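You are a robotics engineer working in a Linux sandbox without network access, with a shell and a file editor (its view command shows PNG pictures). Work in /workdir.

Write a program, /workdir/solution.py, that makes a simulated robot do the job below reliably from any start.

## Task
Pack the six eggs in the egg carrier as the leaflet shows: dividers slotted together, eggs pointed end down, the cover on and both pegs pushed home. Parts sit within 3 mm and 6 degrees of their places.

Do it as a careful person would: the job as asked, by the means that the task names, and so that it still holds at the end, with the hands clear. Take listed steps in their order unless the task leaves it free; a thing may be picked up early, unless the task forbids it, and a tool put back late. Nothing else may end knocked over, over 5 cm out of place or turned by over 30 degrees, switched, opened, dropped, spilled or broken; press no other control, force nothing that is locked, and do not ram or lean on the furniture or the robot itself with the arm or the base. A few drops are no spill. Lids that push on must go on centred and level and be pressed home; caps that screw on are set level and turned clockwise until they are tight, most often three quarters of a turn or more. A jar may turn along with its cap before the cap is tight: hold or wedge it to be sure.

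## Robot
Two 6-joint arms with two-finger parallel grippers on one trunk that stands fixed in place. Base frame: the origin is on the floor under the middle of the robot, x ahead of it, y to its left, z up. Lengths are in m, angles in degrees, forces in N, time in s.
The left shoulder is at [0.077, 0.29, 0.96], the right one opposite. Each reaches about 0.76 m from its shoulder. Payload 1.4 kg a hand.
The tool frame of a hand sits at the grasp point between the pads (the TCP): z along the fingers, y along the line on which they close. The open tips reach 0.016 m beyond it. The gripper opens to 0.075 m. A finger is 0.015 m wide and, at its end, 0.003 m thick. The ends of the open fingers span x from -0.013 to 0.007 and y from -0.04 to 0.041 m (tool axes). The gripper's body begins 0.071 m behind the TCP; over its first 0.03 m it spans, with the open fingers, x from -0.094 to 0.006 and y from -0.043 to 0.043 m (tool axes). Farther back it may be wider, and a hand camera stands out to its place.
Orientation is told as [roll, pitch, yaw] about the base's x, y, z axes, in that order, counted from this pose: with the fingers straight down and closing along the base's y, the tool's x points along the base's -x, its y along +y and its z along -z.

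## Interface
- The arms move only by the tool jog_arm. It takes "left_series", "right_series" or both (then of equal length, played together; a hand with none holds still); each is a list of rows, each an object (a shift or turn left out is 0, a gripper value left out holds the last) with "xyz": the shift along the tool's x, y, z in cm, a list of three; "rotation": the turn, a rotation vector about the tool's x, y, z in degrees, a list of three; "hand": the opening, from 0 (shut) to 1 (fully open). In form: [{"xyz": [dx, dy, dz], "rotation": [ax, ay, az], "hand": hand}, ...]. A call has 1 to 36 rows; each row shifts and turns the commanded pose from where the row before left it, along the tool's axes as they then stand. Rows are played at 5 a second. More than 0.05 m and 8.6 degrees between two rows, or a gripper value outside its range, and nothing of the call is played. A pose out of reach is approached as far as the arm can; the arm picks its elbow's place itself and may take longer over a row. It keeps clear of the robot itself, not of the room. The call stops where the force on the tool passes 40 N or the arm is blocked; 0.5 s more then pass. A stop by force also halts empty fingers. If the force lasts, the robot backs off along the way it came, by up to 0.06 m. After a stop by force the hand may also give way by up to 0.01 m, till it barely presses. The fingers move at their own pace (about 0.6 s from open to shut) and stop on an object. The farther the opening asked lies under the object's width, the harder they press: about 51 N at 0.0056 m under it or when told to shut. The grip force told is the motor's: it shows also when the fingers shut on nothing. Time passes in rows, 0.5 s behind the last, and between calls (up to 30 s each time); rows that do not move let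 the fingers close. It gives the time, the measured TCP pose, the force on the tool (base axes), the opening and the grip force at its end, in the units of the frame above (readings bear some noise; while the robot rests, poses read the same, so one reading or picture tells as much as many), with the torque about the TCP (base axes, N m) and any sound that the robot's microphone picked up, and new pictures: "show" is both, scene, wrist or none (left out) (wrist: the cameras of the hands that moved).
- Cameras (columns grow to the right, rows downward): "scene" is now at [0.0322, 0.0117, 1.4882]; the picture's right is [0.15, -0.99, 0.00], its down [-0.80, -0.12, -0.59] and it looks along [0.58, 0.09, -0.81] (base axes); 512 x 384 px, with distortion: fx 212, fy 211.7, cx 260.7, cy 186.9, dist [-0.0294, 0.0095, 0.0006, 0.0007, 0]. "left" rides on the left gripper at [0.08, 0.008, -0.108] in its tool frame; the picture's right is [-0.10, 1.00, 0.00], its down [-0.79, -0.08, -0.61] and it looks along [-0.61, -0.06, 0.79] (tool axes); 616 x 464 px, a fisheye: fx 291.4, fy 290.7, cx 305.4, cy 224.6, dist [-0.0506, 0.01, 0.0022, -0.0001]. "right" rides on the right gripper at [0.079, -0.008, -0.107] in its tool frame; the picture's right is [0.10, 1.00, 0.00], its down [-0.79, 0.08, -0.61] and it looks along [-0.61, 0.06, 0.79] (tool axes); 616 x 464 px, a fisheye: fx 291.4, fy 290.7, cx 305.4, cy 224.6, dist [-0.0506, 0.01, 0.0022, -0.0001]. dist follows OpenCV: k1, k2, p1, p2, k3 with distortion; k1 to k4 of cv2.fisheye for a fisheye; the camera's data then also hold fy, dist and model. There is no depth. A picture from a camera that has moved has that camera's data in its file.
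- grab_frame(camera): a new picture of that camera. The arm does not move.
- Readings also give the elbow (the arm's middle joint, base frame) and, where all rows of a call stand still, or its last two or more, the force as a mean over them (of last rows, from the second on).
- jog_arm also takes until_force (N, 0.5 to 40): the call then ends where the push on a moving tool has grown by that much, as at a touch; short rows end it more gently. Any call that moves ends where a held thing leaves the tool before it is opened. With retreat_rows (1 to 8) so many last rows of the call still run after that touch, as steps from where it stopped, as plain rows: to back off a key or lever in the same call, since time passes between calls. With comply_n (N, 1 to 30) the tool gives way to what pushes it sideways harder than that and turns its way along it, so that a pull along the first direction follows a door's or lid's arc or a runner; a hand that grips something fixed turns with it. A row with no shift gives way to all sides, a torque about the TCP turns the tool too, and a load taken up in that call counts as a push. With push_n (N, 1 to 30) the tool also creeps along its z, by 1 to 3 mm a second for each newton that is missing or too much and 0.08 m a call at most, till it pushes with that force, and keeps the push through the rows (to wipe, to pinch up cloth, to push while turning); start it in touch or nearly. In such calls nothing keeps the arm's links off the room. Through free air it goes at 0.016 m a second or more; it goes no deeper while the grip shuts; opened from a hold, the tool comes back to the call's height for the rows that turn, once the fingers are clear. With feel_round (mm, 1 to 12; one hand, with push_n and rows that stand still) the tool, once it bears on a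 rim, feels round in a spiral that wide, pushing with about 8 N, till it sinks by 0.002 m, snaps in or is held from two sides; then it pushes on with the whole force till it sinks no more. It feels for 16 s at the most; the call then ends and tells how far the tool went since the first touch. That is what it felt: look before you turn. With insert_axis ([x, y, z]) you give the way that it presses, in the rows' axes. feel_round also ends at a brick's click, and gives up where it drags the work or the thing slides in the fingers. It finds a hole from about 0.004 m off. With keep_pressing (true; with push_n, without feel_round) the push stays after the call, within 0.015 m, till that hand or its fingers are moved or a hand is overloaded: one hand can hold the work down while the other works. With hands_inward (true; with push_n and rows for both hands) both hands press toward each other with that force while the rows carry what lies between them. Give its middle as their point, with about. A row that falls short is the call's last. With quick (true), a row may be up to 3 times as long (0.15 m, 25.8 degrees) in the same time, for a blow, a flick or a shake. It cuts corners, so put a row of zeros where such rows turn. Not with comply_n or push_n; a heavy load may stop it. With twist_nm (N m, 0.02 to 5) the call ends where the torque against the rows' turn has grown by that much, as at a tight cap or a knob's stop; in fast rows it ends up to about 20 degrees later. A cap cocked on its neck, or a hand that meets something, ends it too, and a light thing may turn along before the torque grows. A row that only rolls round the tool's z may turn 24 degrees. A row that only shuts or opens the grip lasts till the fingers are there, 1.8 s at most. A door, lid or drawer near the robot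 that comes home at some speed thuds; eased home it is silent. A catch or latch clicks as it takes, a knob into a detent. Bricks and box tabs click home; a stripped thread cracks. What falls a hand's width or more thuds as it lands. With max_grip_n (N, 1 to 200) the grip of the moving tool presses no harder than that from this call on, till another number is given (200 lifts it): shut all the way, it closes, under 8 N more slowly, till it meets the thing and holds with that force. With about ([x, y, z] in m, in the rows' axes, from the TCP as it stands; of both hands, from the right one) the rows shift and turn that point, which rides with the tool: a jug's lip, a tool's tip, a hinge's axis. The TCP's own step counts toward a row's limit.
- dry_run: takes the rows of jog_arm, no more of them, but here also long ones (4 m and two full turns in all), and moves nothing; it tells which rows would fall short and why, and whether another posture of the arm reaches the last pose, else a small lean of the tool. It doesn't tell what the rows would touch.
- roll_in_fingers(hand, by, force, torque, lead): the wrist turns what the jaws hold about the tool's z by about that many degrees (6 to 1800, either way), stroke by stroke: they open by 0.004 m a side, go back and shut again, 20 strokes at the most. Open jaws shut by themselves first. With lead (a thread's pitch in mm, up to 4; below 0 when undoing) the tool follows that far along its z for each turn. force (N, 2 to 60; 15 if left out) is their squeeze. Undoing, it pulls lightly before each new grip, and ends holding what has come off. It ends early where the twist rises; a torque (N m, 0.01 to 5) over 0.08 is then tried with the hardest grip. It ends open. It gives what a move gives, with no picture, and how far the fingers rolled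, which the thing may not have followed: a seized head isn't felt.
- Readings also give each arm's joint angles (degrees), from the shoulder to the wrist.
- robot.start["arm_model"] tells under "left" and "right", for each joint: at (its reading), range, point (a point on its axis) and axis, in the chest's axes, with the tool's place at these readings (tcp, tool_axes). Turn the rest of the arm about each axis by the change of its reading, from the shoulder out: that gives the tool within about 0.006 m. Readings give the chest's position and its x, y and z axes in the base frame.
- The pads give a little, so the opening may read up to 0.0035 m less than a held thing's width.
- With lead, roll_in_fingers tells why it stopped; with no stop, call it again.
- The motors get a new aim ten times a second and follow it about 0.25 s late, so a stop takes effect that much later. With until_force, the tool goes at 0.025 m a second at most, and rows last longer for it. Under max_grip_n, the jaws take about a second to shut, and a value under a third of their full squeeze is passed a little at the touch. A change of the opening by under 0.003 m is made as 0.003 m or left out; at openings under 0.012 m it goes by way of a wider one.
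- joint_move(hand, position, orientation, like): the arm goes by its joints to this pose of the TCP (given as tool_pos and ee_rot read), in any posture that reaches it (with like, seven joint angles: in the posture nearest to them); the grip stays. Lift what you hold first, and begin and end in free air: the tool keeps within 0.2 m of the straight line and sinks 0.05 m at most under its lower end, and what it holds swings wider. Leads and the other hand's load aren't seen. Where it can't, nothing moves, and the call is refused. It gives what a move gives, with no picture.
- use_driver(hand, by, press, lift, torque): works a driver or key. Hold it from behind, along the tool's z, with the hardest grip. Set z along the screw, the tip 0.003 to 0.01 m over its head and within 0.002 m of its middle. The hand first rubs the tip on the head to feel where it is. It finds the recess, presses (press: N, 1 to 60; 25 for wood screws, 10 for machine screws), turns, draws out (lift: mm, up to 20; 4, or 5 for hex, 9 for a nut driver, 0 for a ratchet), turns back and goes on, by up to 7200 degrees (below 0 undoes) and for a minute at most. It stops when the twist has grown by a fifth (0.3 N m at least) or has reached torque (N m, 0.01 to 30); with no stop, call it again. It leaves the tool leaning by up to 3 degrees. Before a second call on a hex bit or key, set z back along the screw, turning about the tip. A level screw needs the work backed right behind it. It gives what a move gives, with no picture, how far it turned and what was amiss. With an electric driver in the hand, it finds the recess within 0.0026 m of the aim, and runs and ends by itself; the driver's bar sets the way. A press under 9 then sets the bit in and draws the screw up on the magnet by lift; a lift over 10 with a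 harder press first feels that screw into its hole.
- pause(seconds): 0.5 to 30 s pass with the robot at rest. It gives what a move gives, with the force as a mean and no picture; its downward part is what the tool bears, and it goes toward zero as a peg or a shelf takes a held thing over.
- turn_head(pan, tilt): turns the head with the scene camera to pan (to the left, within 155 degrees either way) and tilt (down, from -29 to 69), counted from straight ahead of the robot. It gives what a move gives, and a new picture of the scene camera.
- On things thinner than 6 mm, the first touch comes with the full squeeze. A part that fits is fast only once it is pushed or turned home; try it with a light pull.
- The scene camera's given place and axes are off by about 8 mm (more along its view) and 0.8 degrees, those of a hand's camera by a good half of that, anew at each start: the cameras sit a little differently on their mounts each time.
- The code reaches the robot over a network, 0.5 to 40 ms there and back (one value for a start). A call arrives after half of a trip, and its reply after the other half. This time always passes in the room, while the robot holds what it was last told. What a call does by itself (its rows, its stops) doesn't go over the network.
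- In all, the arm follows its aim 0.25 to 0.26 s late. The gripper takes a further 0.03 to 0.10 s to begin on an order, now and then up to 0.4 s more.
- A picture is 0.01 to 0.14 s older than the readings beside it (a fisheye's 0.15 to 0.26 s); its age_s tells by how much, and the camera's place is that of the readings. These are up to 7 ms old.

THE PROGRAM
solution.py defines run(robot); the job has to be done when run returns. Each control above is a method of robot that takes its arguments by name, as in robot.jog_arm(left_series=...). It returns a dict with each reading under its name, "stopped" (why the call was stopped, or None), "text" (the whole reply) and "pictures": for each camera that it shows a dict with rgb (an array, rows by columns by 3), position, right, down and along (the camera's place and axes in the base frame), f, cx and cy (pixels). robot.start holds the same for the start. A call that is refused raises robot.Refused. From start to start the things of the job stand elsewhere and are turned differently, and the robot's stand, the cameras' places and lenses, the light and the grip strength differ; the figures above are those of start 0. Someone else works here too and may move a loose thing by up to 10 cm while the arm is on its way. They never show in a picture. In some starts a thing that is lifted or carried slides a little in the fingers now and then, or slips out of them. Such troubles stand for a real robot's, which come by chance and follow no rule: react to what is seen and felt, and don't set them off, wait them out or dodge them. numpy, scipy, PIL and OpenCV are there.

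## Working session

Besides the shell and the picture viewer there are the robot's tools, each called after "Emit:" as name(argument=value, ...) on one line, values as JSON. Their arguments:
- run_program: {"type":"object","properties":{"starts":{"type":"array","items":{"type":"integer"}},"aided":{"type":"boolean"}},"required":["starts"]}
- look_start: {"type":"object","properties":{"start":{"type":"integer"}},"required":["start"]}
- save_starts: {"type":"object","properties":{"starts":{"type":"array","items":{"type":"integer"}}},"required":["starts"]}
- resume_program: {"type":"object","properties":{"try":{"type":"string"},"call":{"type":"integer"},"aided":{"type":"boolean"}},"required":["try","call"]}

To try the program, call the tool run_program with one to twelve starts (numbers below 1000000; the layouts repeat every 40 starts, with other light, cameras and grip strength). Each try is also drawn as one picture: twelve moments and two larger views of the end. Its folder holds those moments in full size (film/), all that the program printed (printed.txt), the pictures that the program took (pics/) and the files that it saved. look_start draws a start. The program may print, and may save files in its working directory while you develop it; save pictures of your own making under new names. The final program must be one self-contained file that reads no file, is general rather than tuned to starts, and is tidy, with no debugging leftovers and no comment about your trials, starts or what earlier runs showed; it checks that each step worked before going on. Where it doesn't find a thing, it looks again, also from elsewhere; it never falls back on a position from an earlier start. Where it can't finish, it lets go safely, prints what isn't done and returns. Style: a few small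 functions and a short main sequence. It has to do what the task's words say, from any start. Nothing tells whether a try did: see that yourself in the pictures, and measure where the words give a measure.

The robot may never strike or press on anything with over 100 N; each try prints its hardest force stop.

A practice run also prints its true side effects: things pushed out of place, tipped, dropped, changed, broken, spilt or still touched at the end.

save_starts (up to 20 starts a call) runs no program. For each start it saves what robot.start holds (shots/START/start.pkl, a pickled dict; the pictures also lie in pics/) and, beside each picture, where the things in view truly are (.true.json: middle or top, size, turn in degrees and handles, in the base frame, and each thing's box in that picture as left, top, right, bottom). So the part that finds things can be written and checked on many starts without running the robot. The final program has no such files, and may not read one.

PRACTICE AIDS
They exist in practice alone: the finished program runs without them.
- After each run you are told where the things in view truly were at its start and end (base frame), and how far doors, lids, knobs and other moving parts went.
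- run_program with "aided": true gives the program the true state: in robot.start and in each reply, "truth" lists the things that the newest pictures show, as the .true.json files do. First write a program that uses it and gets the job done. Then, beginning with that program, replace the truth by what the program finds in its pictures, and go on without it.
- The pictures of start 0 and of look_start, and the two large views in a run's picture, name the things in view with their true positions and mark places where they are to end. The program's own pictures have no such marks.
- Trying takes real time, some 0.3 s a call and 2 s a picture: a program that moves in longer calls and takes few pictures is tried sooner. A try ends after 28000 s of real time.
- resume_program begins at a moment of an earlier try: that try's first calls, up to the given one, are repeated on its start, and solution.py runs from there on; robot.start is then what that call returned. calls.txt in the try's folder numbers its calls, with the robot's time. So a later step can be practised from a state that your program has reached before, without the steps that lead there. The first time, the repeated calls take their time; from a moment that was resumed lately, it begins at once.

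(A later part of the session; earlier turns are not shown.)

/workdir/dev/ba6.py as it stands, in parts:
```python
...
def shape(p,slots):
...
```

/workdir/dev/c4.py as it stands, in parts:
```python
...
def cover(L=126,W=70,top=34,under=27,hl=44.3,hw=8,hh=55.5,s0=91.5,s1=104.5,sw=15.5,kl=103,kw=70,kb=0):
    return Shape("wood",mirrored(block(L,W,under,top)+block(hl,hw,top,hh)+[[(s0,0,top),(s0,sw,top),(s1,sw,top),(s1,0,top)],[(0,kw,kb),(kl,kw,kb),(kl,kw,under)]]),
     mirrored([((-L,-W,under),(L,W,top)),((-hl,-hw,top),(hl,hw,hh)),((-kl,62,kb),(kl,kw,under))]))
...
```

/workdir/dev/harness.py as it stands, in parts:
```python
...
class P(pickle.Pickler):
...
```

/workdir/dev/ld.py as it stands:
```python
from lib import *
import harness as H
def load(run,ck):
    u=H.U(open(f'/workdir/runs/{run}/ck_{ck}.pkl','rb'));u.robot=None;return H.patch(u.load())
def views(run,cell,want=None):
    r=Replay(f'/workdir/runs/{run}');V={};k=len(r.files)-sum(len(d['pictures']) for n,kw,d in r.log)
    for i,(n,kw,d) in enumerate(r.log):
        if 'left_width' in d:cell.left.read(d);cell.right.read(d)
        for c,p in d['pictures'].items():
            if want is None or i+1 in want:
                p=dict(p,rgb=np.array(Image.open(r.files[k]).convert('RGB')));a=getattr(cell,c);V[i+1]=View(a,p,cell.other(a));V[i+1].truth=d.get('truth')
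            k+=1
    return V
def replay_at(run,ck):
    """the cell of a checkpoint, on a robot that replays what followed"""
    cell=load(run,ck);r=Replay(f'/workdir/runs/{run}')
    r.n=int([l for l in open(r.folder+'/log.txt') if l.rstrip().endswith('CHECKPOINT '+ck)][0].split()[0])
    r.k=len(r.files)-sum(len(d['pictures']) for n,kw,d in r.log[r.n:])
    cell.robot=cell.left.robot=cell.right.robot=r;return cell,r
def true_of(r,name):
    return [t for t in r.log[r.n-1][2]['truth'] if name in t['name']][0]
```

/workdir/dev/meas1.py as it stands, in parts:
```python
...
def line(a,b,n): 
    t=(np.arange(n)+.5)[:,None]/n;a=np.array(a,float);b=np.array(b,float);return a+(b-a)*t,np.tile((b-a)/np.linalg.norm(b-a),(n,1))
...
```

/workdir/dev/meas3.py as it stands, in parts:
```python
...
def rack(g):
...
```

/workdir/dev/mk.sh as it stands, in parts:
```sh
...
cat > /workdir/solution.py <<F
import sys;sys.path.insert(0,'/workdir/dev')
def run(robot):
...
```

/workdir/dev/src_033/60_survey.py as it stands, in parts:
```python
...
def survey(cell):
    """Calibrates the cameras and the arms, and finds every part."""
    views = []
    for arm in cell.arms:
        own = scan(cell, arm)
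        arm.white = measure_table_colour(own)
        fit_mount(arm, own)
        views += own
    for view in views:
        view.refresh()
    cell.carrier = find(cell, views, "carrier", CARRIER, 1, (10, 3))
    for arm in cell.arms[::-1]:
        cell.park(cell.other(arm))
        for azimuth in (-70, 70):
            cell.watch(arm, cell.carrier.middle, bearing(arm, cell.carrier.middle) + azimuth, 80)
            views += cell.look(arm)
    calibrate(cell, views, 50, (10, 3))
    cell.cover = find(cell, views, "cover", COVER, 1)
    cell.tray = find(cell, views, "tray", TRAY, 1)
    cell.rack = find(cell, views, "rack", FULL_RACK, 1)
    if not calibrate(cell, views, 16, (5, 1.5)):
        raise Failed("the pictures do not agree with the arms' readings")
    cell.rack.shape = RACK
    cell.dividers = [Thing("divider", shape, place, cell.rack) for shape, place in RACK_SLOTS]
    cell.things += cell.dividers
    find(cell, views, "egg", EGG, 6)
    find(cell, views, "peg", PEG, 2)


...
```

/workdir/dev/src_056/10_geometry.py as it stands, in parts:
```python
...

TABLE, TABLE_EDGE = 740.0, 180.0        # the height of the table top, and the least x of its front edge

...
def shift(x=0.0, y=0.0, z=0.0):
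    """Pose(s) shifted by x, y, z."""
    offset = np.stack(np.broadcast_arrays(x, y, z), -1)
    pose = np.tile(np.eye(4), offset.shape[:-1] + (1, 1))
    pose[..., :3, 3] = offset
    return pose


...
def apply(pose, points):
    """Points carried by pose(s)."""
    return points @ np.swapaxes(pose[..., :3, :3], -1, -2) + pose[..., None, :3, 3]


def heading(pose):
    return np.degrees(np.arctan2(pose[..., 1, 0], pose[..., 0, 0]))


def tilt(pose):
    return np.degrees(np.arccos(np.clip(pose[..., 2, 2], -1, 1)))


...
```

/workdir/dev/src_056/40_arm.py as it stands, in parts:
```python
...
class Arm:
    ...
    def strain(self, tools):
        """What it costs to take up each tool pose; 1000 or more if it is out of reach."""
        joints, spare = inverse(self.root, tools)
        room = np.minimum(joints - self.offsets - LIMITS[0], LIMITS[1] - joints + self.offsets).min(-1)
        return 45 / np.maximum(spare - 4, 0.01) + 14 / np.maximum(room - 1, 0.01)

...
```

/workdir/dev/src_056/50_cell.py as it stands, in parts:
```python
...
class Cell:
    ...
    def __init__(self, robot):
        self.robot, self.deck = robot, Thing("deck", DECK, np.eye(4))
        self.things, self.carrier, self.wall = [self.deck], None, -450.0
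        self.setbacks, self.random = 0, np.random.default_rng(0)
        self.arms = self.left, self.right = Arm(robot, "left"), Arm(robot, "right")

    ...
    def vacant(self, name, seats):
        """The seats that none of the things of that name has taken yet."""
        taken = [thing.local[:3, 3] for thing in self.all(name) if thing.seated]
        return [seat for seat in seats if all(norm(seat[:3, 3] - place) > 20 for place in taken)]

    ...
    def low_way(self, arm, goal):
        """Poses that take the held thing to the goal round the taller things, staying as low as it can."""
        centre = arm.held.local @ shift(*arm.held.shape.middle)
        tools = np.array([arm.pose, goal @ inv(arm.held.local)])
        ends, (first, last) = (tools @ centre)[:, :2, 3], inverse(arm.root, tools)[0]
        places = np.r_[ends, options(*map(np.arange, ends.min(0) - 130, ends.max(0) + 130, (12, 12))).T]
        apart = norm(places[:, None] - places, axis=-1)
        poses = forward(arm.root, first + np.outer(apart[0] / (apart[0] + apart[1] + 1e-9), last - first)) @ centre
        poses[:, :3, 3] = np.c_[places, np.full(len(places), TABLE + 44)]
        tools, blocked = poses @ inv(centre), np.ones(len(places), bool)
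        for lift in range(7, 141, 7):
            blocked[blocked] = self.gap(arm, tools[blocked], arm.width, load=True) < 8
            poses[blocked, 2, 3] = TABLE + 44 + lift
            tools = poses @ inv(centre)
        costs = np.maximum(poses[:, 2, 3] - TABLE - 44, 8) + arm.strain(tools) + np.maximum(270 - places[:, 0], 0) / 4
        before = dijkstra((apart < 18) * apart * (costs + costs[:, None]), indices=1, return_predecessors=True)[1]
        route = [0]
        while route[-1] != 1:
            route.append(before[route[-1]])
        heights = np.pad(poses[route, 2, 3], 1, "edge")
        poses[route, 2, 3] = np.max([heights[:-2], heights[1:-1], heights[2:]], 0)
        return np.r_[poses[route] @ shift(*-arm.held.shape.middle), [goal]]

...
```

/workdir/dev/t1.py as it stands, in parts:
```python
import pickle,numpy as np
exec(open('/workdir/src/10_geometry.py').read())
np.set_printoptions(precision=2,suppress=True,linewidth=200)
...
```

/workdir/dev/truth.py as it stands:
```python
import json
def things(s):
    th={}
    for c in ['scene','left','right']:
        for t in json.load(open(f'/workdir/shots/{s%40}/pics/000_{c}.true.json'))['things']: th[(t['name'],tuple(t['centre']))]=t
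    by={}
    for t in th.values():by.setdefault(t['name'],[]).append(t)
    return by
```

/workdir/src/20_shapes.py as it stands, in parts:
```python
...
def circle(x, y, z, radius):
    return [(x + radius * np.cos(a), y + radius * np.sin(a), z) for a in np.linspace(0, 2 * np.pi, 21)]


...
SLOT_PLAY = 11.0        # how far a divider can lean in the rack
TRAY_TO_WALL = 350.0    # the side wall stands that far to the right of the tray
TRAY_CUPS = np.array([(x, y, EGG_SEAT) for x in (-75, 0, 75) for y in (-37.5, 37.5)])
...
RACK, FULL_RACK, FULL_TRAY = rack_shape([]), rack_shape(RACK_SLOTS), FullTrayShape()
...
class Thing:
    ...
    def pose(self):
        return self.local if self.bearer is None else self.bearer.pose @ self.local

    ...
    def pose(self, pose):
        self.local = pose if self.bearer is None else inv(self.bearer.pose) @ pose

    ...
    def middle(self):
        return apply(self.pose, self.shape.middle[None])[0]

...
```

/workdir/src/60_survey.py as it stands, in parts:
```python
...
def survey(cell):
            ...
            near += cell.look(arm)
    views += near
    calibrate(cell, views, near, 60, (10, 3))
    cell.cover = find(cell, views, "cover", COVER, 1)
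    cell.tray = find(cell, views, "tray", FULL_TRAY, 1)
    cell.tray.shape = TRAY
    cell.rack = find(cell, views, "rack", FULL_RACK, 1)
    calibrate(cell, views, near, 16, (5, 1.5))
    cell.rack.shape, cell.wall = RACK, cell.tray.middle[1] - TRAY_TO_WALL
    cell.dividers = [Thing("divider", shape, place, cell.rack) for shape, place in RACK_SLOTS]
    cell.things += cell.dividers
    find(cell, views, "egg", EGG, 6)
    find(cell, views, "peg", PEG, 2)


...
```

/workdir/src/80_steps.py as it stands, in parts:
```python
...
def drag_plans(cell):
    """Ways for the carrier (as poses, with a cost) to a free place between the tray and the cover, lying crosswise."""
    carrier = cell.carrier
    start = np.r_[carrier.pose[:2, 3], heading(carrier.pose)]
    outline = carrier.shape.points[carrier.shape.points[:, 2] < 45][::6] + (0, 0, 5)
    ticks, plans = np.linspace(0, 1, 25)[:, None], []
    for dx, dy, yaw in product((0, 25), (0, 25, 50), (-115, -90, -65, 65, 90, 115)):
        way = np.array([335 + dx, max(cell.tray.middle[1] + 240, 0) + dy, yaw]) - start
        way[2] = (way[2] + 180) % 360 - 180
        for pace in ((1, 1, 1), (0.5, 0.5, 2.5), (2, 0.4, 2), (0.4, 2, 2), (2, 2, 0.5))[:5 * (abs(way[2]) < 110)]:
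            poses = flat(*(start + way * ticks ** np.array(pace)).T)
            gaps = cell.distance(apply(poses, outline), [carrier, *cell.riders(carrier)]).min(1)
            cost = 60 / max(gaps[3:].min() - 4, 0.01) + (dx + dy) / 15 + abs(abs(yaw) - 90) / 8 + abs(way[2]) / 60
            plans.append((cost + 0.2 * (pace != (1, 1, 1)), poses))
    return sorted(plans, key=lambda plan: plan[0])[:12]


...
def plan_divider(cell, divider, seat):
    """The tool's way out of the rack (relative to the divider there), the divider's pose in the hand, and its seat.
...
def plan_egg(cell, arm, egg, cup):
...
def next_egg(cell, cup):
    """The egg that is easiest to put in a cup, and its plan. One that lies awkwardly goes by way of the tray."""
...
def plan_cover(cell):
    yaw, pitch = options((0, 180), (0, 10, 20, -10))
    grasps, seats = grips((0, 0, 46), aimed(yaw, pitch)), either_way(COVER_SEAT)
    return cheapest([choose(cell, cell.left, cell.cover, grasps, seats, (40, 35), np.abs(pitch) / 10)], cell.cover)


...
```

View /workdir/pics/m.png

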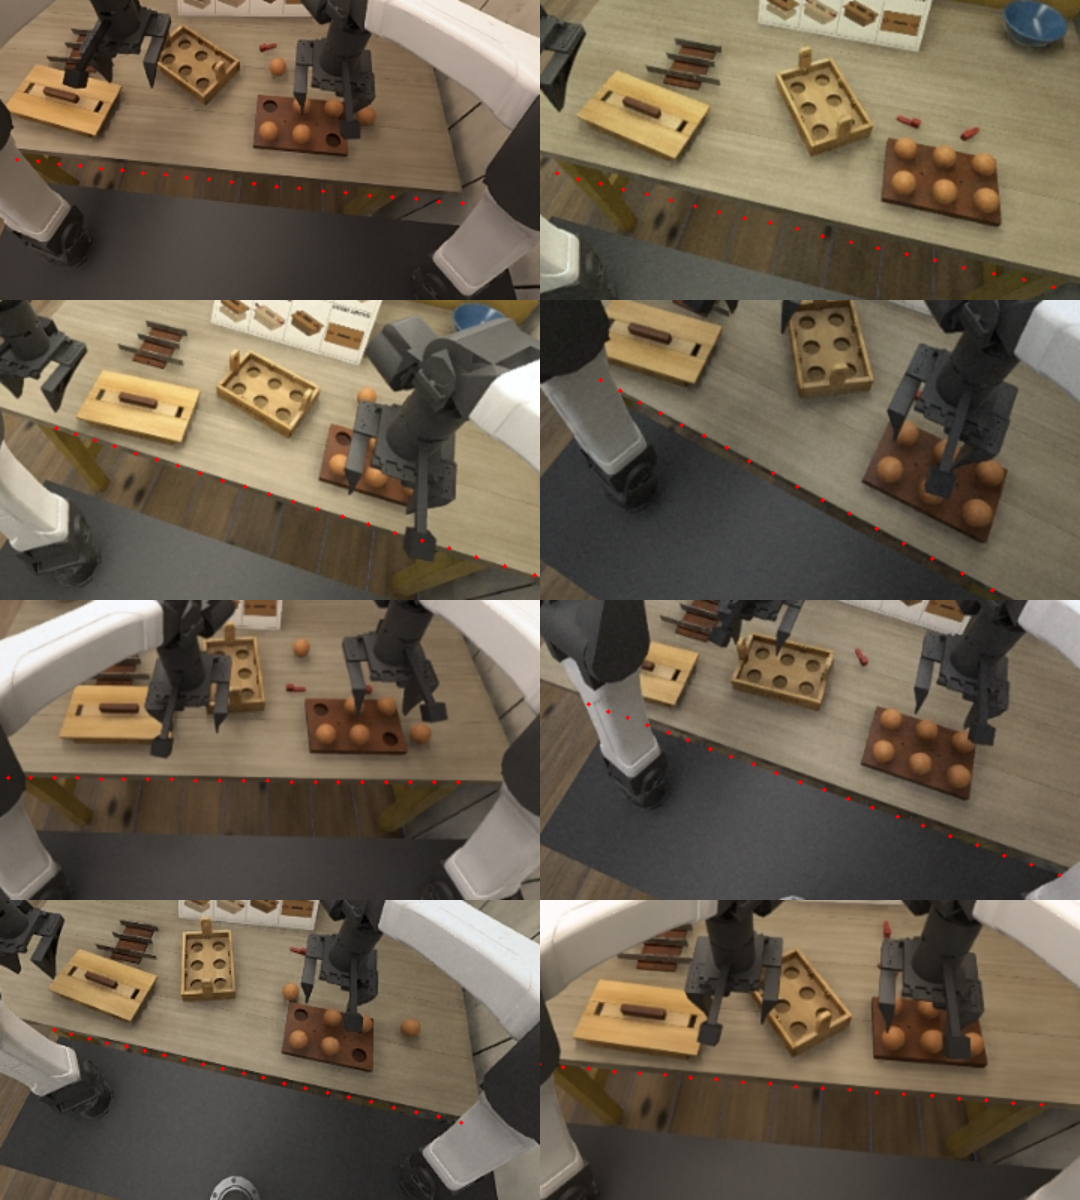

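```bash
cd /workdir; cat > dev/far.py <<'E'
from ld import *
import lib as L
for run in sys.argv[1:]:
  for dx in (0,25,37):
    cell=load(run,'2');cell.setbacks=0
    cell.carrier.pose=shift(335+dx-cell.carrier.pose[0,3])@cell.carrier.pose
    print(run,dx,cell.carrier.pose[:2,3].round(),round(heading(cell.carrier.pose)),'tray',cell.tray.middle.round())
    for slot,d in enumerate(cell.dividers):
        way,in_hand,seat=plan_divider(cell,d,DIVIDER_SEATS[slot])
        print('  div',round(float(cell.left.strain(cell.carrier.pose@seat@inv(in_hand))),1),end='')
        d.seated,d.bearer,d.local=True,cell.carrier,seat
    print()
    for n in range(6):
        cup=max(cell.vacant("egg", EGG_SEATS), key=lambda cup: norm((cell.carrier.pose @ cup)[:3, 3] - cell.right.root))
        loose=cell.loose('egg')
        eggs={arm:min(loose,key=lambda egg: norm(egg.middle - arm.root) + norm(egg.middle - cell.carrier.middle)) for arm in cell.arms}
        plan=min((plan_egg(cell,arm,egg,cup) for arm,egg in eggs.items()),key=lambda p:p[0]);egg=eggs[plan[1]]
        print('  egg %.0f %s p%.0f'%(plan[0],plan[1].side[0],180-tilt(plan[2])),end='')
        egg.seated,egg.bearer,egg.local=True,cell.carrier,plan[3]
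    print()
    arm,grasp,seat=plan_cover(cell);print('  cover',round(float(arm.strain(cell.carrier.pose@seat@grasp)),1),round(180-tilt(grasp)))
E
python3 dev/far.py 061_start131 060_start116 2>&1 | tail -40
```

```text
061_start131 0 [335.  89.] 90 tray [ 438. -153.  748.]
  div 0.5  div 0.6  div 0.5
  egg 15 l p22  egg 10 r p22  egg 11 r p22  egg 11 r p22  egg 14 r p22  egg 17 r p22
  cover 0.7 0
061_start131 25 [360.  89.] 90 tray [ 438. -153.  748.]
  div 0.6  div 0.7  div 0.5
  egg 15 l p22  egg 10 r p22  egg 12 r p22  egg 11 r p22  egg 15 r p22  egg 16 r p22
  cover 0.8 0
061_start131 37 [372.  89.] 90 tray [ 438. -153.  748.]
  div 0.6  div 0.8  div 0.5
  egg 15 l p22  egg 11 r p22  egg 12 r p22  egg 12 r p22  egg 15 r p22  egg 16 r p22
  cover 0.9 0
060_start116 0 [335.  -0.] 90 tray [ 436. -254.  748.]
  div 0.7  div 0.9  div 1.4
  egg 11 r p22  egg 10 r p22  egg 10 r p22  egg 11 r p22  egg 14 r p22  egg 11 r p12
  cover 1.2 0
060_start116 25 [360.  -0.] 90 tray [ 436. -254.  748.]
  div 0.8  div 1.1  div 1.1
  egg 12 r p22  egg 10 r p22  egg 10 r p22  egg 15 r p22  egg 10 r p22  egg 11 r p12
  cover 1.0 10
060_start116 37 [372.  -0.] 90 tray [ 436. -254.  748.]
  div 0.9  div 1.2  div 1.2
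  egg 13 r p22  egg 10 r p22  egg 10 r p22  egg 15 r p22  egg 10 r p22  egg 11 r p12
  cover 1.1 10
```

```bash
cd /workdir; cp -r src dev/src_061; python3 - <<'E'
import sys
sys.path.insert(0,'/workdir/dev'); from sub import *
sub('src/20_shapes.py',"TRAY_TO_WALL = 350.0    # the side wall stands that far to the right of the tray","TRAY_TO_EDGE, TRAY_TO_WALL = 135.0, 350.0    # from the tray to the table's front edge, and to the wall on its right")
sub('src/50_cell.py',"self.things, self.carrier, self.wall = [self.deck], None, -450.0","self.things, self.carrier, self.edge, self.wall = [self.deck], None, TABLE_EDGE, -450.0")
sub('src/50_cell.py',"        costs = np.maximum(poses[:, 2, 3] - TABLE - 44, 8) + arm.strain(tools) + np.maximum(270 - places[:, 0], 0) / 4\n",
"        brink = np.maximum(self.edge + 80 - places[:, 0], 0)\n        costs = np.maximum(poses[:, 2, 3] - TABLE - 44, 8) + arm.strain(tools) + 0.6 * brink\n")
sub('src/50_cell.py','round the taller things, staying as low as it can."""','round the taller things: low, and away from the table\'s edge."""')
sub('src/60_survey.py',"    cell.rack.shape, cell.wall = RACK, cell.tray.middle[1] - TRAY_TO_WALL\n","    cell.rack.shape = RACK\n    cell.edge, cell.wall = cell.tray.middle[:2] - (TRAY_TO_EDGE, TRAY_TO_WALL)\n")
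sub('src/80_steps.py',"np.array([335 + dx, max(cell.tray.middle[1] + 240, 0) + dy, yaw])","np.array([max(cell.edge + 72, 335) + dx, max(cell.tray.middle[1] + 240, 0) + dy, yaw])")
sub('src/10_geometry.py',"# the height of the table top, and the least x of its front edge","# the height of the table top, and the least x at which a part can stand")
E
awk 'length>120{print FILENAME": "FNR}' src/*.py; grep -n "def patch" -A14 dev/harness.py; cat dev/mk.sh; cat dev/job_full.py
```

```text
85:def patch(cell):
86-    if not hasattr(cell,'wall'):
87-        cell.wall,cell.setbacks,cell.random=cell.tray.middle[1]-TRAY_TO_WALL,0,np.random.default_rng(0)
88-        for a in cell.arms:a.rest=shift(260,420 if a.side=='left' else -320,990)@aimed(0,10);a.force=12
89-        for t in cell.things:t.origin=None
90-    if cell.cover.seated:cell.carrier.shape=COVERED
91-    for a in cell.arms:a.__dict__.setdefault('held_widths',[])
92-    return cell
93-def main(robot,body,resume=None):
94-    global R
95-    R=Recorder(robot);instrument();t=time.process_time()
96-    try:
97-        if resume:
98-            u=U(open(resume,'rb'));u.robot=R;cell=patch(u.load())
99-            cell.rack.shape=RACK;cell.things+=[d for d in cell.dividers if d not in cell.things and not cell.cover.seated]
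#!/bin/bash
# mk.sh [run ck]: writes the dev wrapper; prints the call to resume from
R=None
if [ -n "$1" ]; then R="'/workdir/runs/$1/ck_$2.pkl'"
python3 - <<P
import pickle
d='/workdir/runs/$1/';n=int([l for l in open(d+'log.txt') if l.rstrip().endswith('CHECKPOINT $2')][0].split()[0])
print('resume call',n+len(open(d+'calls.txt').readlines())-len(pickle.load(open(d+'rec.pkl','rb'))[1]))
P
fi
cat > /workdir/solution.py <<F
import sys;sys.path.insert(0,'/workdir/dev')
def run(robot):
    import harness,job
    harness.main(robot,job.body,$R)
F
import lib,harness as H
from lib import *
UPTO=16
def body(robot,cell):
    if cell is None:cell=Cell(robot);cell.at=0
    try:
      while cell.at<min(len(STEPS),UPTO):
        name,step=STEPS[cell.at];H.log('#####',name);H.STEP[0]=name;lib.complete(cell,step);cell.at+=1
        if cell.at==1:H.log(*[t.name[:3]+H.f3(t.pose[:3,3]) for t in cell.things])
        H.checkpoint(cell,str(cell.at))
    except Failed as e:print('NOT DONE',name,e)
    H.log('##### finish');H.STEP[0]='finish';lib.complete(cell,finish)
```

```bash
cd /workdir; python3 - <<'E'
import sys
sys.path.insert(0,'/workdir/dev'); from sub import *
sub('dev/harness.py',"    if cell.cover.seated:cell.carrier.shape=COVERED\n","    if not hasattr(cell,'edge'):cell.edge=cell.tray.middle[0]-TRAY_TO_EDGE\n    if cell.cover.seated:cell.carrier.shape=COVERED\n")
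E
cat > dev/ways.py <<'E'
from ld import *
import cv2
ims=[]
for run in sys.argv[1:]:
    cell=load(run,'5');cell.setbacks=0
    cell.carrier.pose=shift(max(335,cell.edge+72)-cell.carrier.pose[0,3])@cell.carrier.pose
    im=np.full((450,800,3),255,np.uint8);P=lambda p:(int(420-p[1]),int(600-p[0]))
    cv2.line(im,P((cell.edge,500)),P((cell.edge,-500)),(0,0,0))
    for t in cell.things[1:]:
        for p in apply(t.pose,t.shape.points[::5]):cv2.circle(im,P(p),1,(190,190,190),-1)
    for n in range(6):
        cup=max(cell.vacant("egg", EGG_SEATS), key=lambda cup: norm((cell.carrier.pose @ cup)[:3, 3] - cell.right.root))
        egg,(c,arm,grasp,seat)=next_egg(cell,cup)
        for a in cell.arms:a.__dict__['fake']=a.rest
        arm.fake=shift(z=18.)@egg.pose@grasp
        keep=type(arm).__dict__.get('pose');type(arm).pose=property(lambda s:s.fake)
        arm.held=egg;egg.bearer,egg.local=arm,inv(grasp)
        W=cell.low_way(arm,shift(z=48.)@cell.carrier.pose@seat)
        M=(W@shift(*EGG.middle))[:,:3,3]
        for p in M:cv2.circle(im,P(p+(n-2.5)),2,(0,160,0) if p[2]-TABLE<53 else (0,160,255) if p[2]-TABLE<68 else (0,0,255),-1)
        print(n,len(M),(M[:,2]-TABLE>67).sum(),end=' | ')
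        arm.held=None;egg.seated,egg.bearer,egg.local=True,cell.carrier,seat
        if keep:type(arm).pose=keep
        else:del type(arm).pose
    print();ims.append(im)
cv2.imwrite('/workdir/pics/m.png',np.vstack([np.hstack(ims[i:i+2]) for i in range(0,len(ims),2)]))
E
python3 dev/ways.py 061_start131 060_start116 061_start127 061_start128 061_start134 061_start129
```

```text
0 28 7 | 1 31 13 | 2 32 7 | 3 28 13 | 4 30 8 | 5 24 13 | 
0 24 12 | 1 34 13 | 2 20 8 | 3 24 9 | 4 31 13 | 5 38 13 | 
0 26 8 | 1 34 13 | 2 34 8 | 3 23 13 | 4 24 8 | 5 23 13 | 
0 37 14 | 1 27 20 | 2 22 8 | 3 28 13 | 4 18 7 | 5 23 8 | 
0 37 14 | 1 25 8 | 2 33 7 | 3 23 13 | 4 24 8 | 5 24 9 | 
0 29 11 | 1 39 17 | 2 21 8 | 3 24 8 | 4 31 13 | 5 39 13 | 
```

View /workdir/pics/m.png

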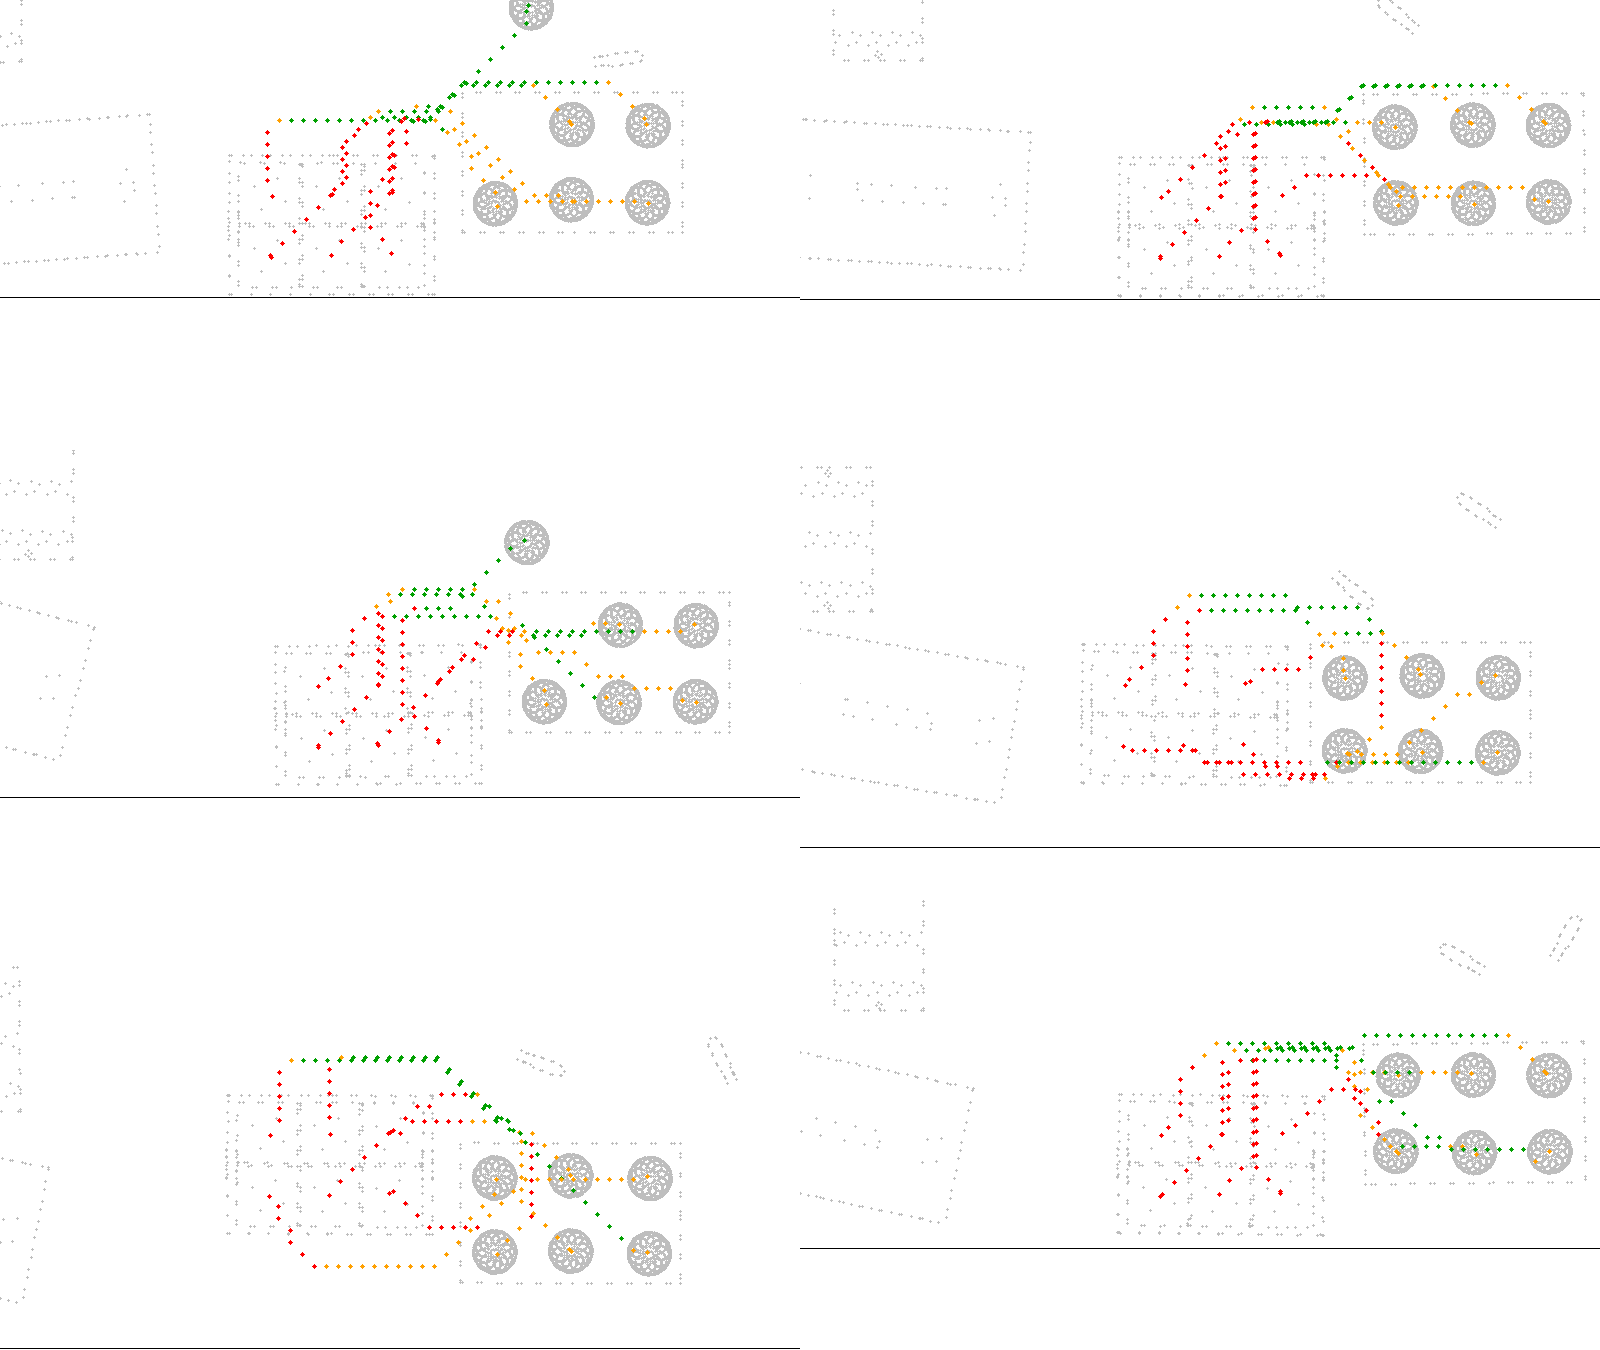

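```bash
cd /workdir; cp dev/job_full.py dev/job.py; dev/mk.sh; cat solution.py
```

```text
import sys;sys.path.insert(0,'/workdir/dev')
def run(robot):
    import harness,job
    harness.main(robot,job.body,None)
```

Emit:
run_program(starts=[160,164,165,166,171,173,180,181,184,189,196,197], aided=true)

```text
start 160: the program ran to its end; ended at 1529 s after 1600 calls; force stops 0; side effects: none; picture: runs/062_start160/film.png
truly, at the start (base frame, m): egg carrier middle [0.507, 0.103, 0.791], turned 50.0 degrees; long divider middle [0.56, 0.39, 0.76], turned -90.0 degrees; short divider middle [0.61, 0.39, 0.76], turned -90.0 degrees; short divider middle [0.66, 0.39, 0.76], turned -90.0 degrees; brown egg middle [0.397, -0.125, 0.774], turned -90.0 degrees; brown egg middle [0.472, -0.125, 0.774], turned -90.0 degrees; brown egg middle [0.397, -0.2, 0.774], turned -90.0 degrees; brown egg middle [0.472, -0.2, 0.774], turned -90.0 degrees; brown egg middle [0.397, -0.275, 0.774], turned -90.0 degrees; brown egg middle [0.472, -0.275, 0.774], turned -90.0 degrees; carrier cover middle [0.416, 0.412, 0.768], turned -94.0 degrees; locking peg middle [0.74, -0.022, 0.75], turned -47.0 degrees; locking peg middle [0.579, -0.261, 0.75], turned -110.0 degrees
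truly, at the end (base frame, m): egg carrier middle [0.375, 0.031, 0.791], turned 89.0 degrees; carrier cover middle [0.374, 0.031, 0.812], turned 89.0 degrees; locking peg middle [0.375, 0.127, 0.828], turned 89.0 degrees; locking peg middle [0.372, -0.065, 0.828], turned -91.0 degrees
cpu 184

start 164: the program ran to its end; ended at 1457 s after 1506 calls; force stops 0; side effects: none; picture: runs/062_start164/film.png
truly, at the start (base frame, m): egg carrier middle [0.553, 0.156, 0.791], turned -52.0 degrees; long divider middle [0.56, 0.44, 0.76], turned -90.0 degrees; short divider middle [0.61, 0.44, 0.76], turned -90.0 degrees; short divider middle [0.66, 0.44, 0.76], turned -90.0 degrees; brown egg middle [0.397, -0.075, 0.774], turned -90.0 degrees; brown egg middle [0.472, -0.075, 0.774], turned -90.0 degrees; brown egg middle [0.397, -0.15, 0.774], turned -90.0 degrees; brown egg middle [0.472, -0.15, 0.774], turned -90.0 degrees; brown egg middle [0.397, -0.225, 0.774], turned -90.0 degrees; brown egg middle [0.472, -0.225, 0.774], turned -90.0 degrees; carrier cover middle [0.411, 0.432, 0.768], turned 85.0 degrees; locking peg middle [0.653, -0.041, 0.75], turned -86.0 degrees; locking peg middle [0.614, -0.177, 0.75], turned -70.0 degrees
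truly, at the end (base frame, m): egg carrier middle [0.377, 0.097, 0.791], turned -89.0 degrees; carrier cover middle [0.376, 0.098, 0.812], turned -89.0 degrees; locking peg middle [0.375, 0.193, 0.828], turned 91.0 degrees; locking peg middle [0.377, 0.001, 0.828], turned -89.0 degrees
cpu 218

start 165: the program ran to its end; ended at 1539 s after 1597 calls; force stops 0; side effects: none; picture: runs/062_start165/film.png
truly, at the start (base frame, m): egg carrier middle [0.494, 0.03, 0.791], turned 169.0 degrees; long divider middle [0.56, 0.34, 0.76], turned -90.0 degrees; short divider middle [0.61, 0.34, 0.76], turned -90.0 degrees; short divider middle [0.66, 0.34, 0.76], turned -90.0 degrees; brown egg middle [0.397, -0.175, 0.774], turned -90.0 degrees; brown egg middle [0.472, -0.175, 0.774], turned -90.0 degrees; brown egg middle [0.397, -0.25, 0.774], turned -90.0 degrees; brown egg middle [0.472, -0.25, 0.774], turned -90.0 degrees; brown egg middle [0.56, -0.407, 0.768], turned 106.0 degrees; brown egg middle [0.472, -0.325, 0.774], turned -90.0 degrees; carrier cover middle [0.443, 0.294, 0.768], turned -93.0 degrees; locking peg middle [0.543, -0.101, 0.75], turned 73.0 degrees; locking peg middle [0.588, -0.234, 0.75], turned -88.0 degrees
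truly, at the end (base frame, m): egg carrier middle [0.375, 0.003, 0.791], turned 91.0 degrees; carrier cover middle [0.374, 0.004, 0.812], turned 90.0 degrees; locking peg middle [0.374, 0.099, 0.828], turned 91.0 degrees; locking peg middle [0.375, -0.093, 0.828], turned -89.0 degrees
262 divider 2 of 3 / approach : the fingers do not get round the divider
1274 peg 1 of 2 / approach : the peg is not where it was
cpu 200

start 166: the program ran to its end; ended at 1633 s after 1604 calls; force stops 0; side effects: none; picture: runs/062_start166/film.png
truly, at the start (base frame, m): egg carrier middle [0.554, 0.059, 0.791], turned -145.0 degrees; long divider middle [0.56, 0.39, 0.76], turned -90.0 degrees; short divider middle [0.61, 0.39, 0.76], turned -90.0 degrees; short divider middle [0.66, 0.39, 0.76], turned -90.0 degrees; brown egg middle [0.397, -0.125, 0.774], turned -90.0 degrees; brown egg middle [0.472, -0.125, 0.774], turned -90.0 degrees; brown egg middle [0.397, -0.2, 0.774], turned -90.0 degrees; brown egg middle [0.472, -0.2, 0.774], turned -90.0 degrees; brown egg middle [0.397, -0.275, 0.774], turned -90.0 degrees; brown egg middle [0.472, -0.275, 0.774], turned -90.0 degrees; carrier cover middle [0.437, 0.427, 0.768], turned -100.0 degrees; locking peg middle [0.563, -0.133, 0.75], turned -105.0 degrees; locking peg middle [0.564, -0.266, 0.75], turned 135.0 degrees
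truly, at the end (base frame, m): egg carrier middle [0.379, 0.041, 0.791], turned -90.0 degrees; carrier cover middle [0.38, 0.041, 0.812], turned 90.0 degrees; locking peg middle [0.379, 0.137, 0.828], turned 90.0 degrees; locking peg middle [0.379, -0.055, 0.828], turned -90.0 degrees
cpu 241

start 171: the program ran to its end; ended at 1634 s after 1667 calls; force stops 0; side effects: none; picture: runs/062_start171/film.png
truly, at the start (base frame, m): egg carrier middle [0.541, 0.118, 0.791], turned 73.0 degrees; long divider middle [0.56, 0.44, 0.76], turned -90.0 degrees; short divider middle [0.61, 0.44, 0.76], turned -90.0 degrees; short divider middle [0.66, 0.44, 0.76], turned -90.0 degrees; brown egg middle [0.397, -0.075, 0.774], turned -90.0 degrees; brown egg middle [0.591, -0.109, 0.768], turned 1.0 degrees; brown egg middle [0.397, -0.15, 0.774], turned -90.0 degrees; brown egg middle [0.472, -0.15, 0.774], turned -90.0 degrees; brown egg middle [0.397, -0.225, 0.774], turned -90.0 degrees; brown egg middle [0.472, -0.225, 0.774], turned -90.0 degrees; carrier cover middle [0.408, 0.39, 0.768], turned -86.0 degrees; locking peg middle [0.543, -0.198, 0.75], turned 92.0 degrees; locking peg middle [0.727, -0.278, 0.75], turned 137.0 degrees
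truly, at the end (base frame, m): egg carrier middle [0.376, 0.089, 0.791], turned 90.0 degrees; carrier cover middle [0.376, 0.089, 0.812], turned 90.0 degrees; locking peg middle [0.377, -0.007, 0.828], turned -90.0 degrees; locking peg middle [0.375, 0.185, 0.828], turned 90.0 degrees
960 egg 6 of 6 / approach : the egg is not where it was
979 turn egg 77
1053 turn egg 68
cpu 225

start 173: the program ran to its end; ended at 1453 s after 1570 calls; force stops 0; side effects: none; picture: runs/062_start173/film.png
truly, at the start (base frame, m): egg carrier middle [0.554, 0.133, 0.791], turned 44.0 degrees; long divider middle [0.56, 0.44, 0.76], turned -90.0 degrees; short divider middle [0.61, 0.44, 0.76], turned -90.0 degrees; short divider middle [0.66, 0.44, 0.76], turned -90.0 degrees; brown egg middle [0.397, -0.075, 0.774], turned -90.0 degrees; brown egg middle [0.472, -0.075, 0.774], turned -90.0 degrees; brown egg middle [0.397, -0.15, 0.774], turned -90.0 degrees; brown egg middle [0.472, -0.15, 0.774], turned -90.0 degrees; brown egg middle [0.397, -0.225, 0.774], turned -90.0 degrees; brown egg middle [0.472, -0.225, 0.774], turned -90.0 degrees; carrier cover middle [0.407, 0.443, 0.768], turned -87.0 degrees; locking peg middle [0.658, -0.028, 0.75], turned -156.0 degrees; locking peg middle [0.593, -0.188, 0.75], turned -84.0 degrees
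truly, at the end (base frame, m): egg carrier middle [0.379, 0.092, 0.791], turned 90.0 degrees; carrier cover middle [0.379, 0.091, 0.812], turned 90.0 degrees; locking peg middle [0.379, 0.188, 0.828], turned 89.0 degrees; locking peg middle [0.378, -0.006, 0.828], turned -90.0 degrees
919 egg 5 of 6 / inspect : the egg is not where it was
cpu 192

start 180: the program ran to its end; ended at 1860 s after 1839 calls; force stops 0; side effects: none; picture: runs/062_start180/film.png
truly, at the start (base frame, m): egg carrier middle [0.57, 0.043, 0.791], turned -164.0 degrees; long divider middle [0.56, 0.34, 0.76], turned -90.0 degrees; short divider middle [0.61, 0.34, 0.76], turned -90.0 degrees; short divider middle [0.66, 0.34, 0.76], turned -90.0 degrees; brown egg middle [0.397, -0.175, 0.774], turned -90.0 degrees; brown egg middle [0.472, -0.175, 0.774], turned -90.0 degrees; brown egg middle [0.397, -0.25, 0.774], turned -90.0 degrees; brown egg middle [0.472, -0.25, 0.774], turned -90.0 degrees; brown egg middle [0.397, -0.325, 0.774], turned -90.0 degrees; brown egg middle [0.472, -0.325, 0.774], turned -90.0 degrees; carrier cover middle [0.408, 0.288, 0.768], turned -90.0 degrees; locking peg middle [0.702, -0.106, 0.75], turned 158.0 degrees; locking peg middle [0.554, -0.212, 0.75], turned -70.0 degrees
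truly, at the end (base frame, m): egg carrier middle [0.375, -0.004, 0.791], turned -91.0 degrees; carrier cover middle [0.374, -0.003, 0.812], turned -91.0 degrees; locking peg middle [0.377, 0.092, 0.828], turned 89.0 degrees; locking peg middle [0.372, -0.1, 0.828], turned -91.0 degrees
43 bringing the carrier near / approach : the carrier is not where it was
711 egg 3 of 6 / slide : the right arm was stopped: stopped in row 1 (right hand): the held thing left the tool; the commanded pose is now the measured one
712 egg 3 of 6 / shut : the right arm was stopped: stopped in row 1 (right hand): the held thing left the tool; the commanded pose is now the measured one
734 turn egg 98
cpu 309

start 181: the program ran to its end; ended at 1431 s after 1528 calls; force stops 0; side effects: none; picture: runs/062_start181/film.png
truly, at the start (base frame, m): egg carrier middle [0.572, 0.038, 0.791], turned -174.0 degrees; long divider middle [0.56, 0.34, 0.76], turned -90.0 degrees; short divider middle [0.61, 0.34, 0.76], turned -90.0 degrees; short divider middle [0.66, 0.34, 0.76], turned -90.0 degrees; brown egg middle [0.397, -0.175, 0.774], turned -90.0 degrees; brown egg middle [0.653, -0.141, 0.768], turned -11.0 degrees; brown egg middle [0.397, -0.25, 0.774], turned -90.0 degrees; brown egg middle [0.472, -0.25, 0.774], turned -90.0 degrees; brown egg middle [0.405, -0.391, 0.768], turned -156.0 degrees; brown egg middle [0.472, -0.325, 0.774], turned -90.0 degrees; carrier cover middle [0.451, 0.295, 0.768], turned -90.0 degrees; locking peg middle [0.539, -0.123, 0.75], turned 90.0 degrees; locking peg middle [0.551, -0.293, 0.75], turned -147.0 degrees
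truly, at the end (base frame, m): egg carrier middle [0.37, -0.004, 0.791], turned -90.0 degrees; carrier cover middle [0.369, -0.003, 0.812], turned -90.0 degrees; locking peg middle [0.37, 0.092, 0.828], turned 90.0 degrees; locking peg middle [0.369, -0.1, 0.828], turned -91.0 degrees
949 turn egg 0
cpu 205

start 184: the program ran to its end; ended at 2096 s after 2238 calls; force stops 0; side effects: none; picture: runs/062_start184/film.png
truly, at the start (base frame, m): egg carrier middle [0.504, 0.083, 0.791], turned 13.0 degrees; long divider middle [0.56, 0.39, 0.76], turned -90.0 degrees; short divider middle [0.61, 0.39, 0.76], turned -90.0 degrees; short divider middle [0.66, 0.39, 0.76], turned -90.0 degrees; brown egg middle [0.397, -0.125, 0.774], turned -90.0 degrees; brown egg middle [0.472, -0.125, 0.774], turned -90.0 degrees; brown egg middle [0.397, -0.2, 0.774], turned -90.0 degrees; brown egg middle [0.472, -0.2, 0.774], turned -90.0 degrees; brown egg middle [0.397, -0.275, 0.774], turned -90.0 degrees; brown egg middle [0.472, -0.275, 0.774], turned -90.0 degrees; carrier cover middle [0.435, 0.419, 0.768], turned -78.0 degrees; locking peg middle [0.585, -0.11, 0.75], turned 39.0 degrees; locking peg middle [0.649, -0.244, 0.75], turned -101.0 degrees
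truly, at the end (base frame, m): egg carrier middle [0.368, 0.039, 0.791], turned -89.0 degrees; carrier cover middle [0.367, 0.04, 0.812], turned 91.0 degrees; locking peg middle [0.366, 0.135, 0.828], turned 91.0 degrees; locking peg middle [0.368, -0.057, 0.828], turned -89.0 degrees
1791 the cover / put : the cover does not go into its place
cpu 278

start 189: the program ran to its end; ended at 1559 s after 1590 calls; force stops 0; side effects: none; picture: runs/062_start189/film.png
truly, at the start (base frame, m): egg carrier middle [0.528, 0.159, 0.791], turned -44.0 degrees; long divider middle [0.56, 0.44, 0.76], turned -90.0 degrees; short divider middle [0.61, 0.44, 0.76], turned -90.0 degrees; short divider middle [0.66, 0.44, 0.76], turned -90.0 degrees; brown egg middle [0.398, -0.075, 0.774], turned -90.0 degrees; brown egg middle [0.473, -0.075, 0.774], turned -90.0 degrees; brown egg middle [0.398, -0.15, 0.774], turned -90.0 degrees; brown egg middle [0.473, -0.15, 0.774], turned -90.0 degrees; brown egg middle [0.515, -0.319, 0.768], turned -114.0 degrees; brown egg middle [0.472, -0.225, 0.774], turned -90.0 degrees; carrier cover middle [0.419, 0.474, 0.768], turned -95.0 degrees; locking peg middle [0.549, -0.104, 0.75], turned 115.0 degrees; locking peg middle [0.681, -0.174, 0.75], turned -66.0 degrees
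truly, at the end (base frame, m): egg carrier middle [0.377, 0.088, 0.791], turned -89.0 degrees; carrier cover middle [0.377, 0.088, 0.812], turned 91.0 degrees; locking peg middle [0.379, -0.008, 0.828], turned -89.0 degrees; locking peg middle [0.374, 0.184, 0.828], turned 91.0 degrees
cpu 241

start 196: the program ran to its end; ended at 1995 s after 1972 calls; force stops 0; side effects: none; picture: runs/062_start196/film.png
truly, at the start (base frame, m): egg carrier middle [0.479, 0.021, 0.791], turned 36.0 degrees; long divider middle [0.56, 0.34, 0.76], turned -90.0 degrees; short divider middle [0.61, 0.34, 0.76], turned -90.0 degrees; short divider middle [0.66, 0.34, 0.76], turned -90.0 degrees; brown egg middle [0.397, -0.175, 0.774], turned -90.0 degrees; brown egg middle [0.472, -0.175, 0.774], turned -90.0 degrees; brown egg middle [0.397, -0.25, 0.774], turned -90.0 degrees; brown egg middle [0.472, -0.25, 0.774], turned -90.0 degrees; brown egg middle [0.397, -0.325, 0.774], turned -90.0 degrees; brown egg middle [0.472, -0.325, 0.774], turned -90.0 degrees; carrier cover middle [0.406, 0.319, 0.768], turned -93.0 degrees; locking peg middle [0.709, -0.185, 0.75], turned 180.0 degrees; locking peg middle [0.586, -0.18, 0.75], turned -129.0 degrees
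truly, at the end (base frame, m): egg carrier middle [0.378, 0.0, 0.791], turned 90.0 degrees; carrier cover middle [0.377, 0.0, 0.812], turned 90.0 degrees; locking peg middle [0.378, 0.096, 0.828], turned 90.0 degrees; locking peg middle [0.377, -0.096, 0.828], turned -90.0 degrees
1063 leaning [7.1]
1093 slide noted [41.3 35.4] [0.0 -0.0 -21.9]
1093 standing the eggs upright / slide : the right arm was stopped: stopped in row 1 (right hand): the held thing left the tool; the commanded pose is now the measured one
1189 leaning [9.1]
1212 standing the eggs upright / travel : the left arm was stopped: stopped in row 1 (left hand): the held thing left the tool; the commanded pose is now the measured one
1312 leaning [5.6]
1604 peg 2 of 2 / approach : the peg is not where it was
1623 peg 2 of 2 / approach : the peg is farther off than it seemed
cpu 300

start 197: the program ran to its end; ended at 1476 s after 1548 calls; force stops 0; side effects: none; picture: runs/062_start197/film.png
truly, at the start (base frame, m): egg carrier middle [0.542, 0.169, 0.791], turned 7.0 degrees; long divider middle [0.56, 0.44, 0.76], turned -90.0 degrees; short divider middle [0.61, 0.44, 0.76], turned -90.0 degrees; short divider middle [0.66, 0.44, 0.76], turned -90.0 degrees; brown egg middle [0.398, -0.075, 0.774], turned -90.0 degrees; brown egg middle [0.473, -0.075, 0.774], turned -90.0 degrees; brown egg middle [0.398, -0.15, 0.774], turned -90.0 degrees; brown egg middle [0.473, -0.15, 0.774], turned -90.0 degrees; brown egg middle [0.397, -0.225, 0.774], turned -90.0 degrees; brown egg middle [0.472, -0.225, 0.774], turned -90.0 degrees; carrier cover middle [0.426, 0.483, 0.768], turned -100.0 degrees; locking peg middle [0.651, 0.027, 0.75], turned -79.0 degrees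; locking peg middle [0.622, -0.169, 0.75], turned -35.0 degrees
truly, at the end (base frame, m): egg carrier middle [0.376, 0.09, 0.791], turned -89.0 degrees; carrier cover middle [0.376, 0.091, 0.812], turned 90.0 degrees; locking peg middle [0.376, -0.006, 0.828], turned -89.0 degrees; locking peg middle [0.374, 0.186, 0.828], turned 91.0 degrees
956 egg 5 of 6 / inspect : the egg is not where it was
cpu 208
```

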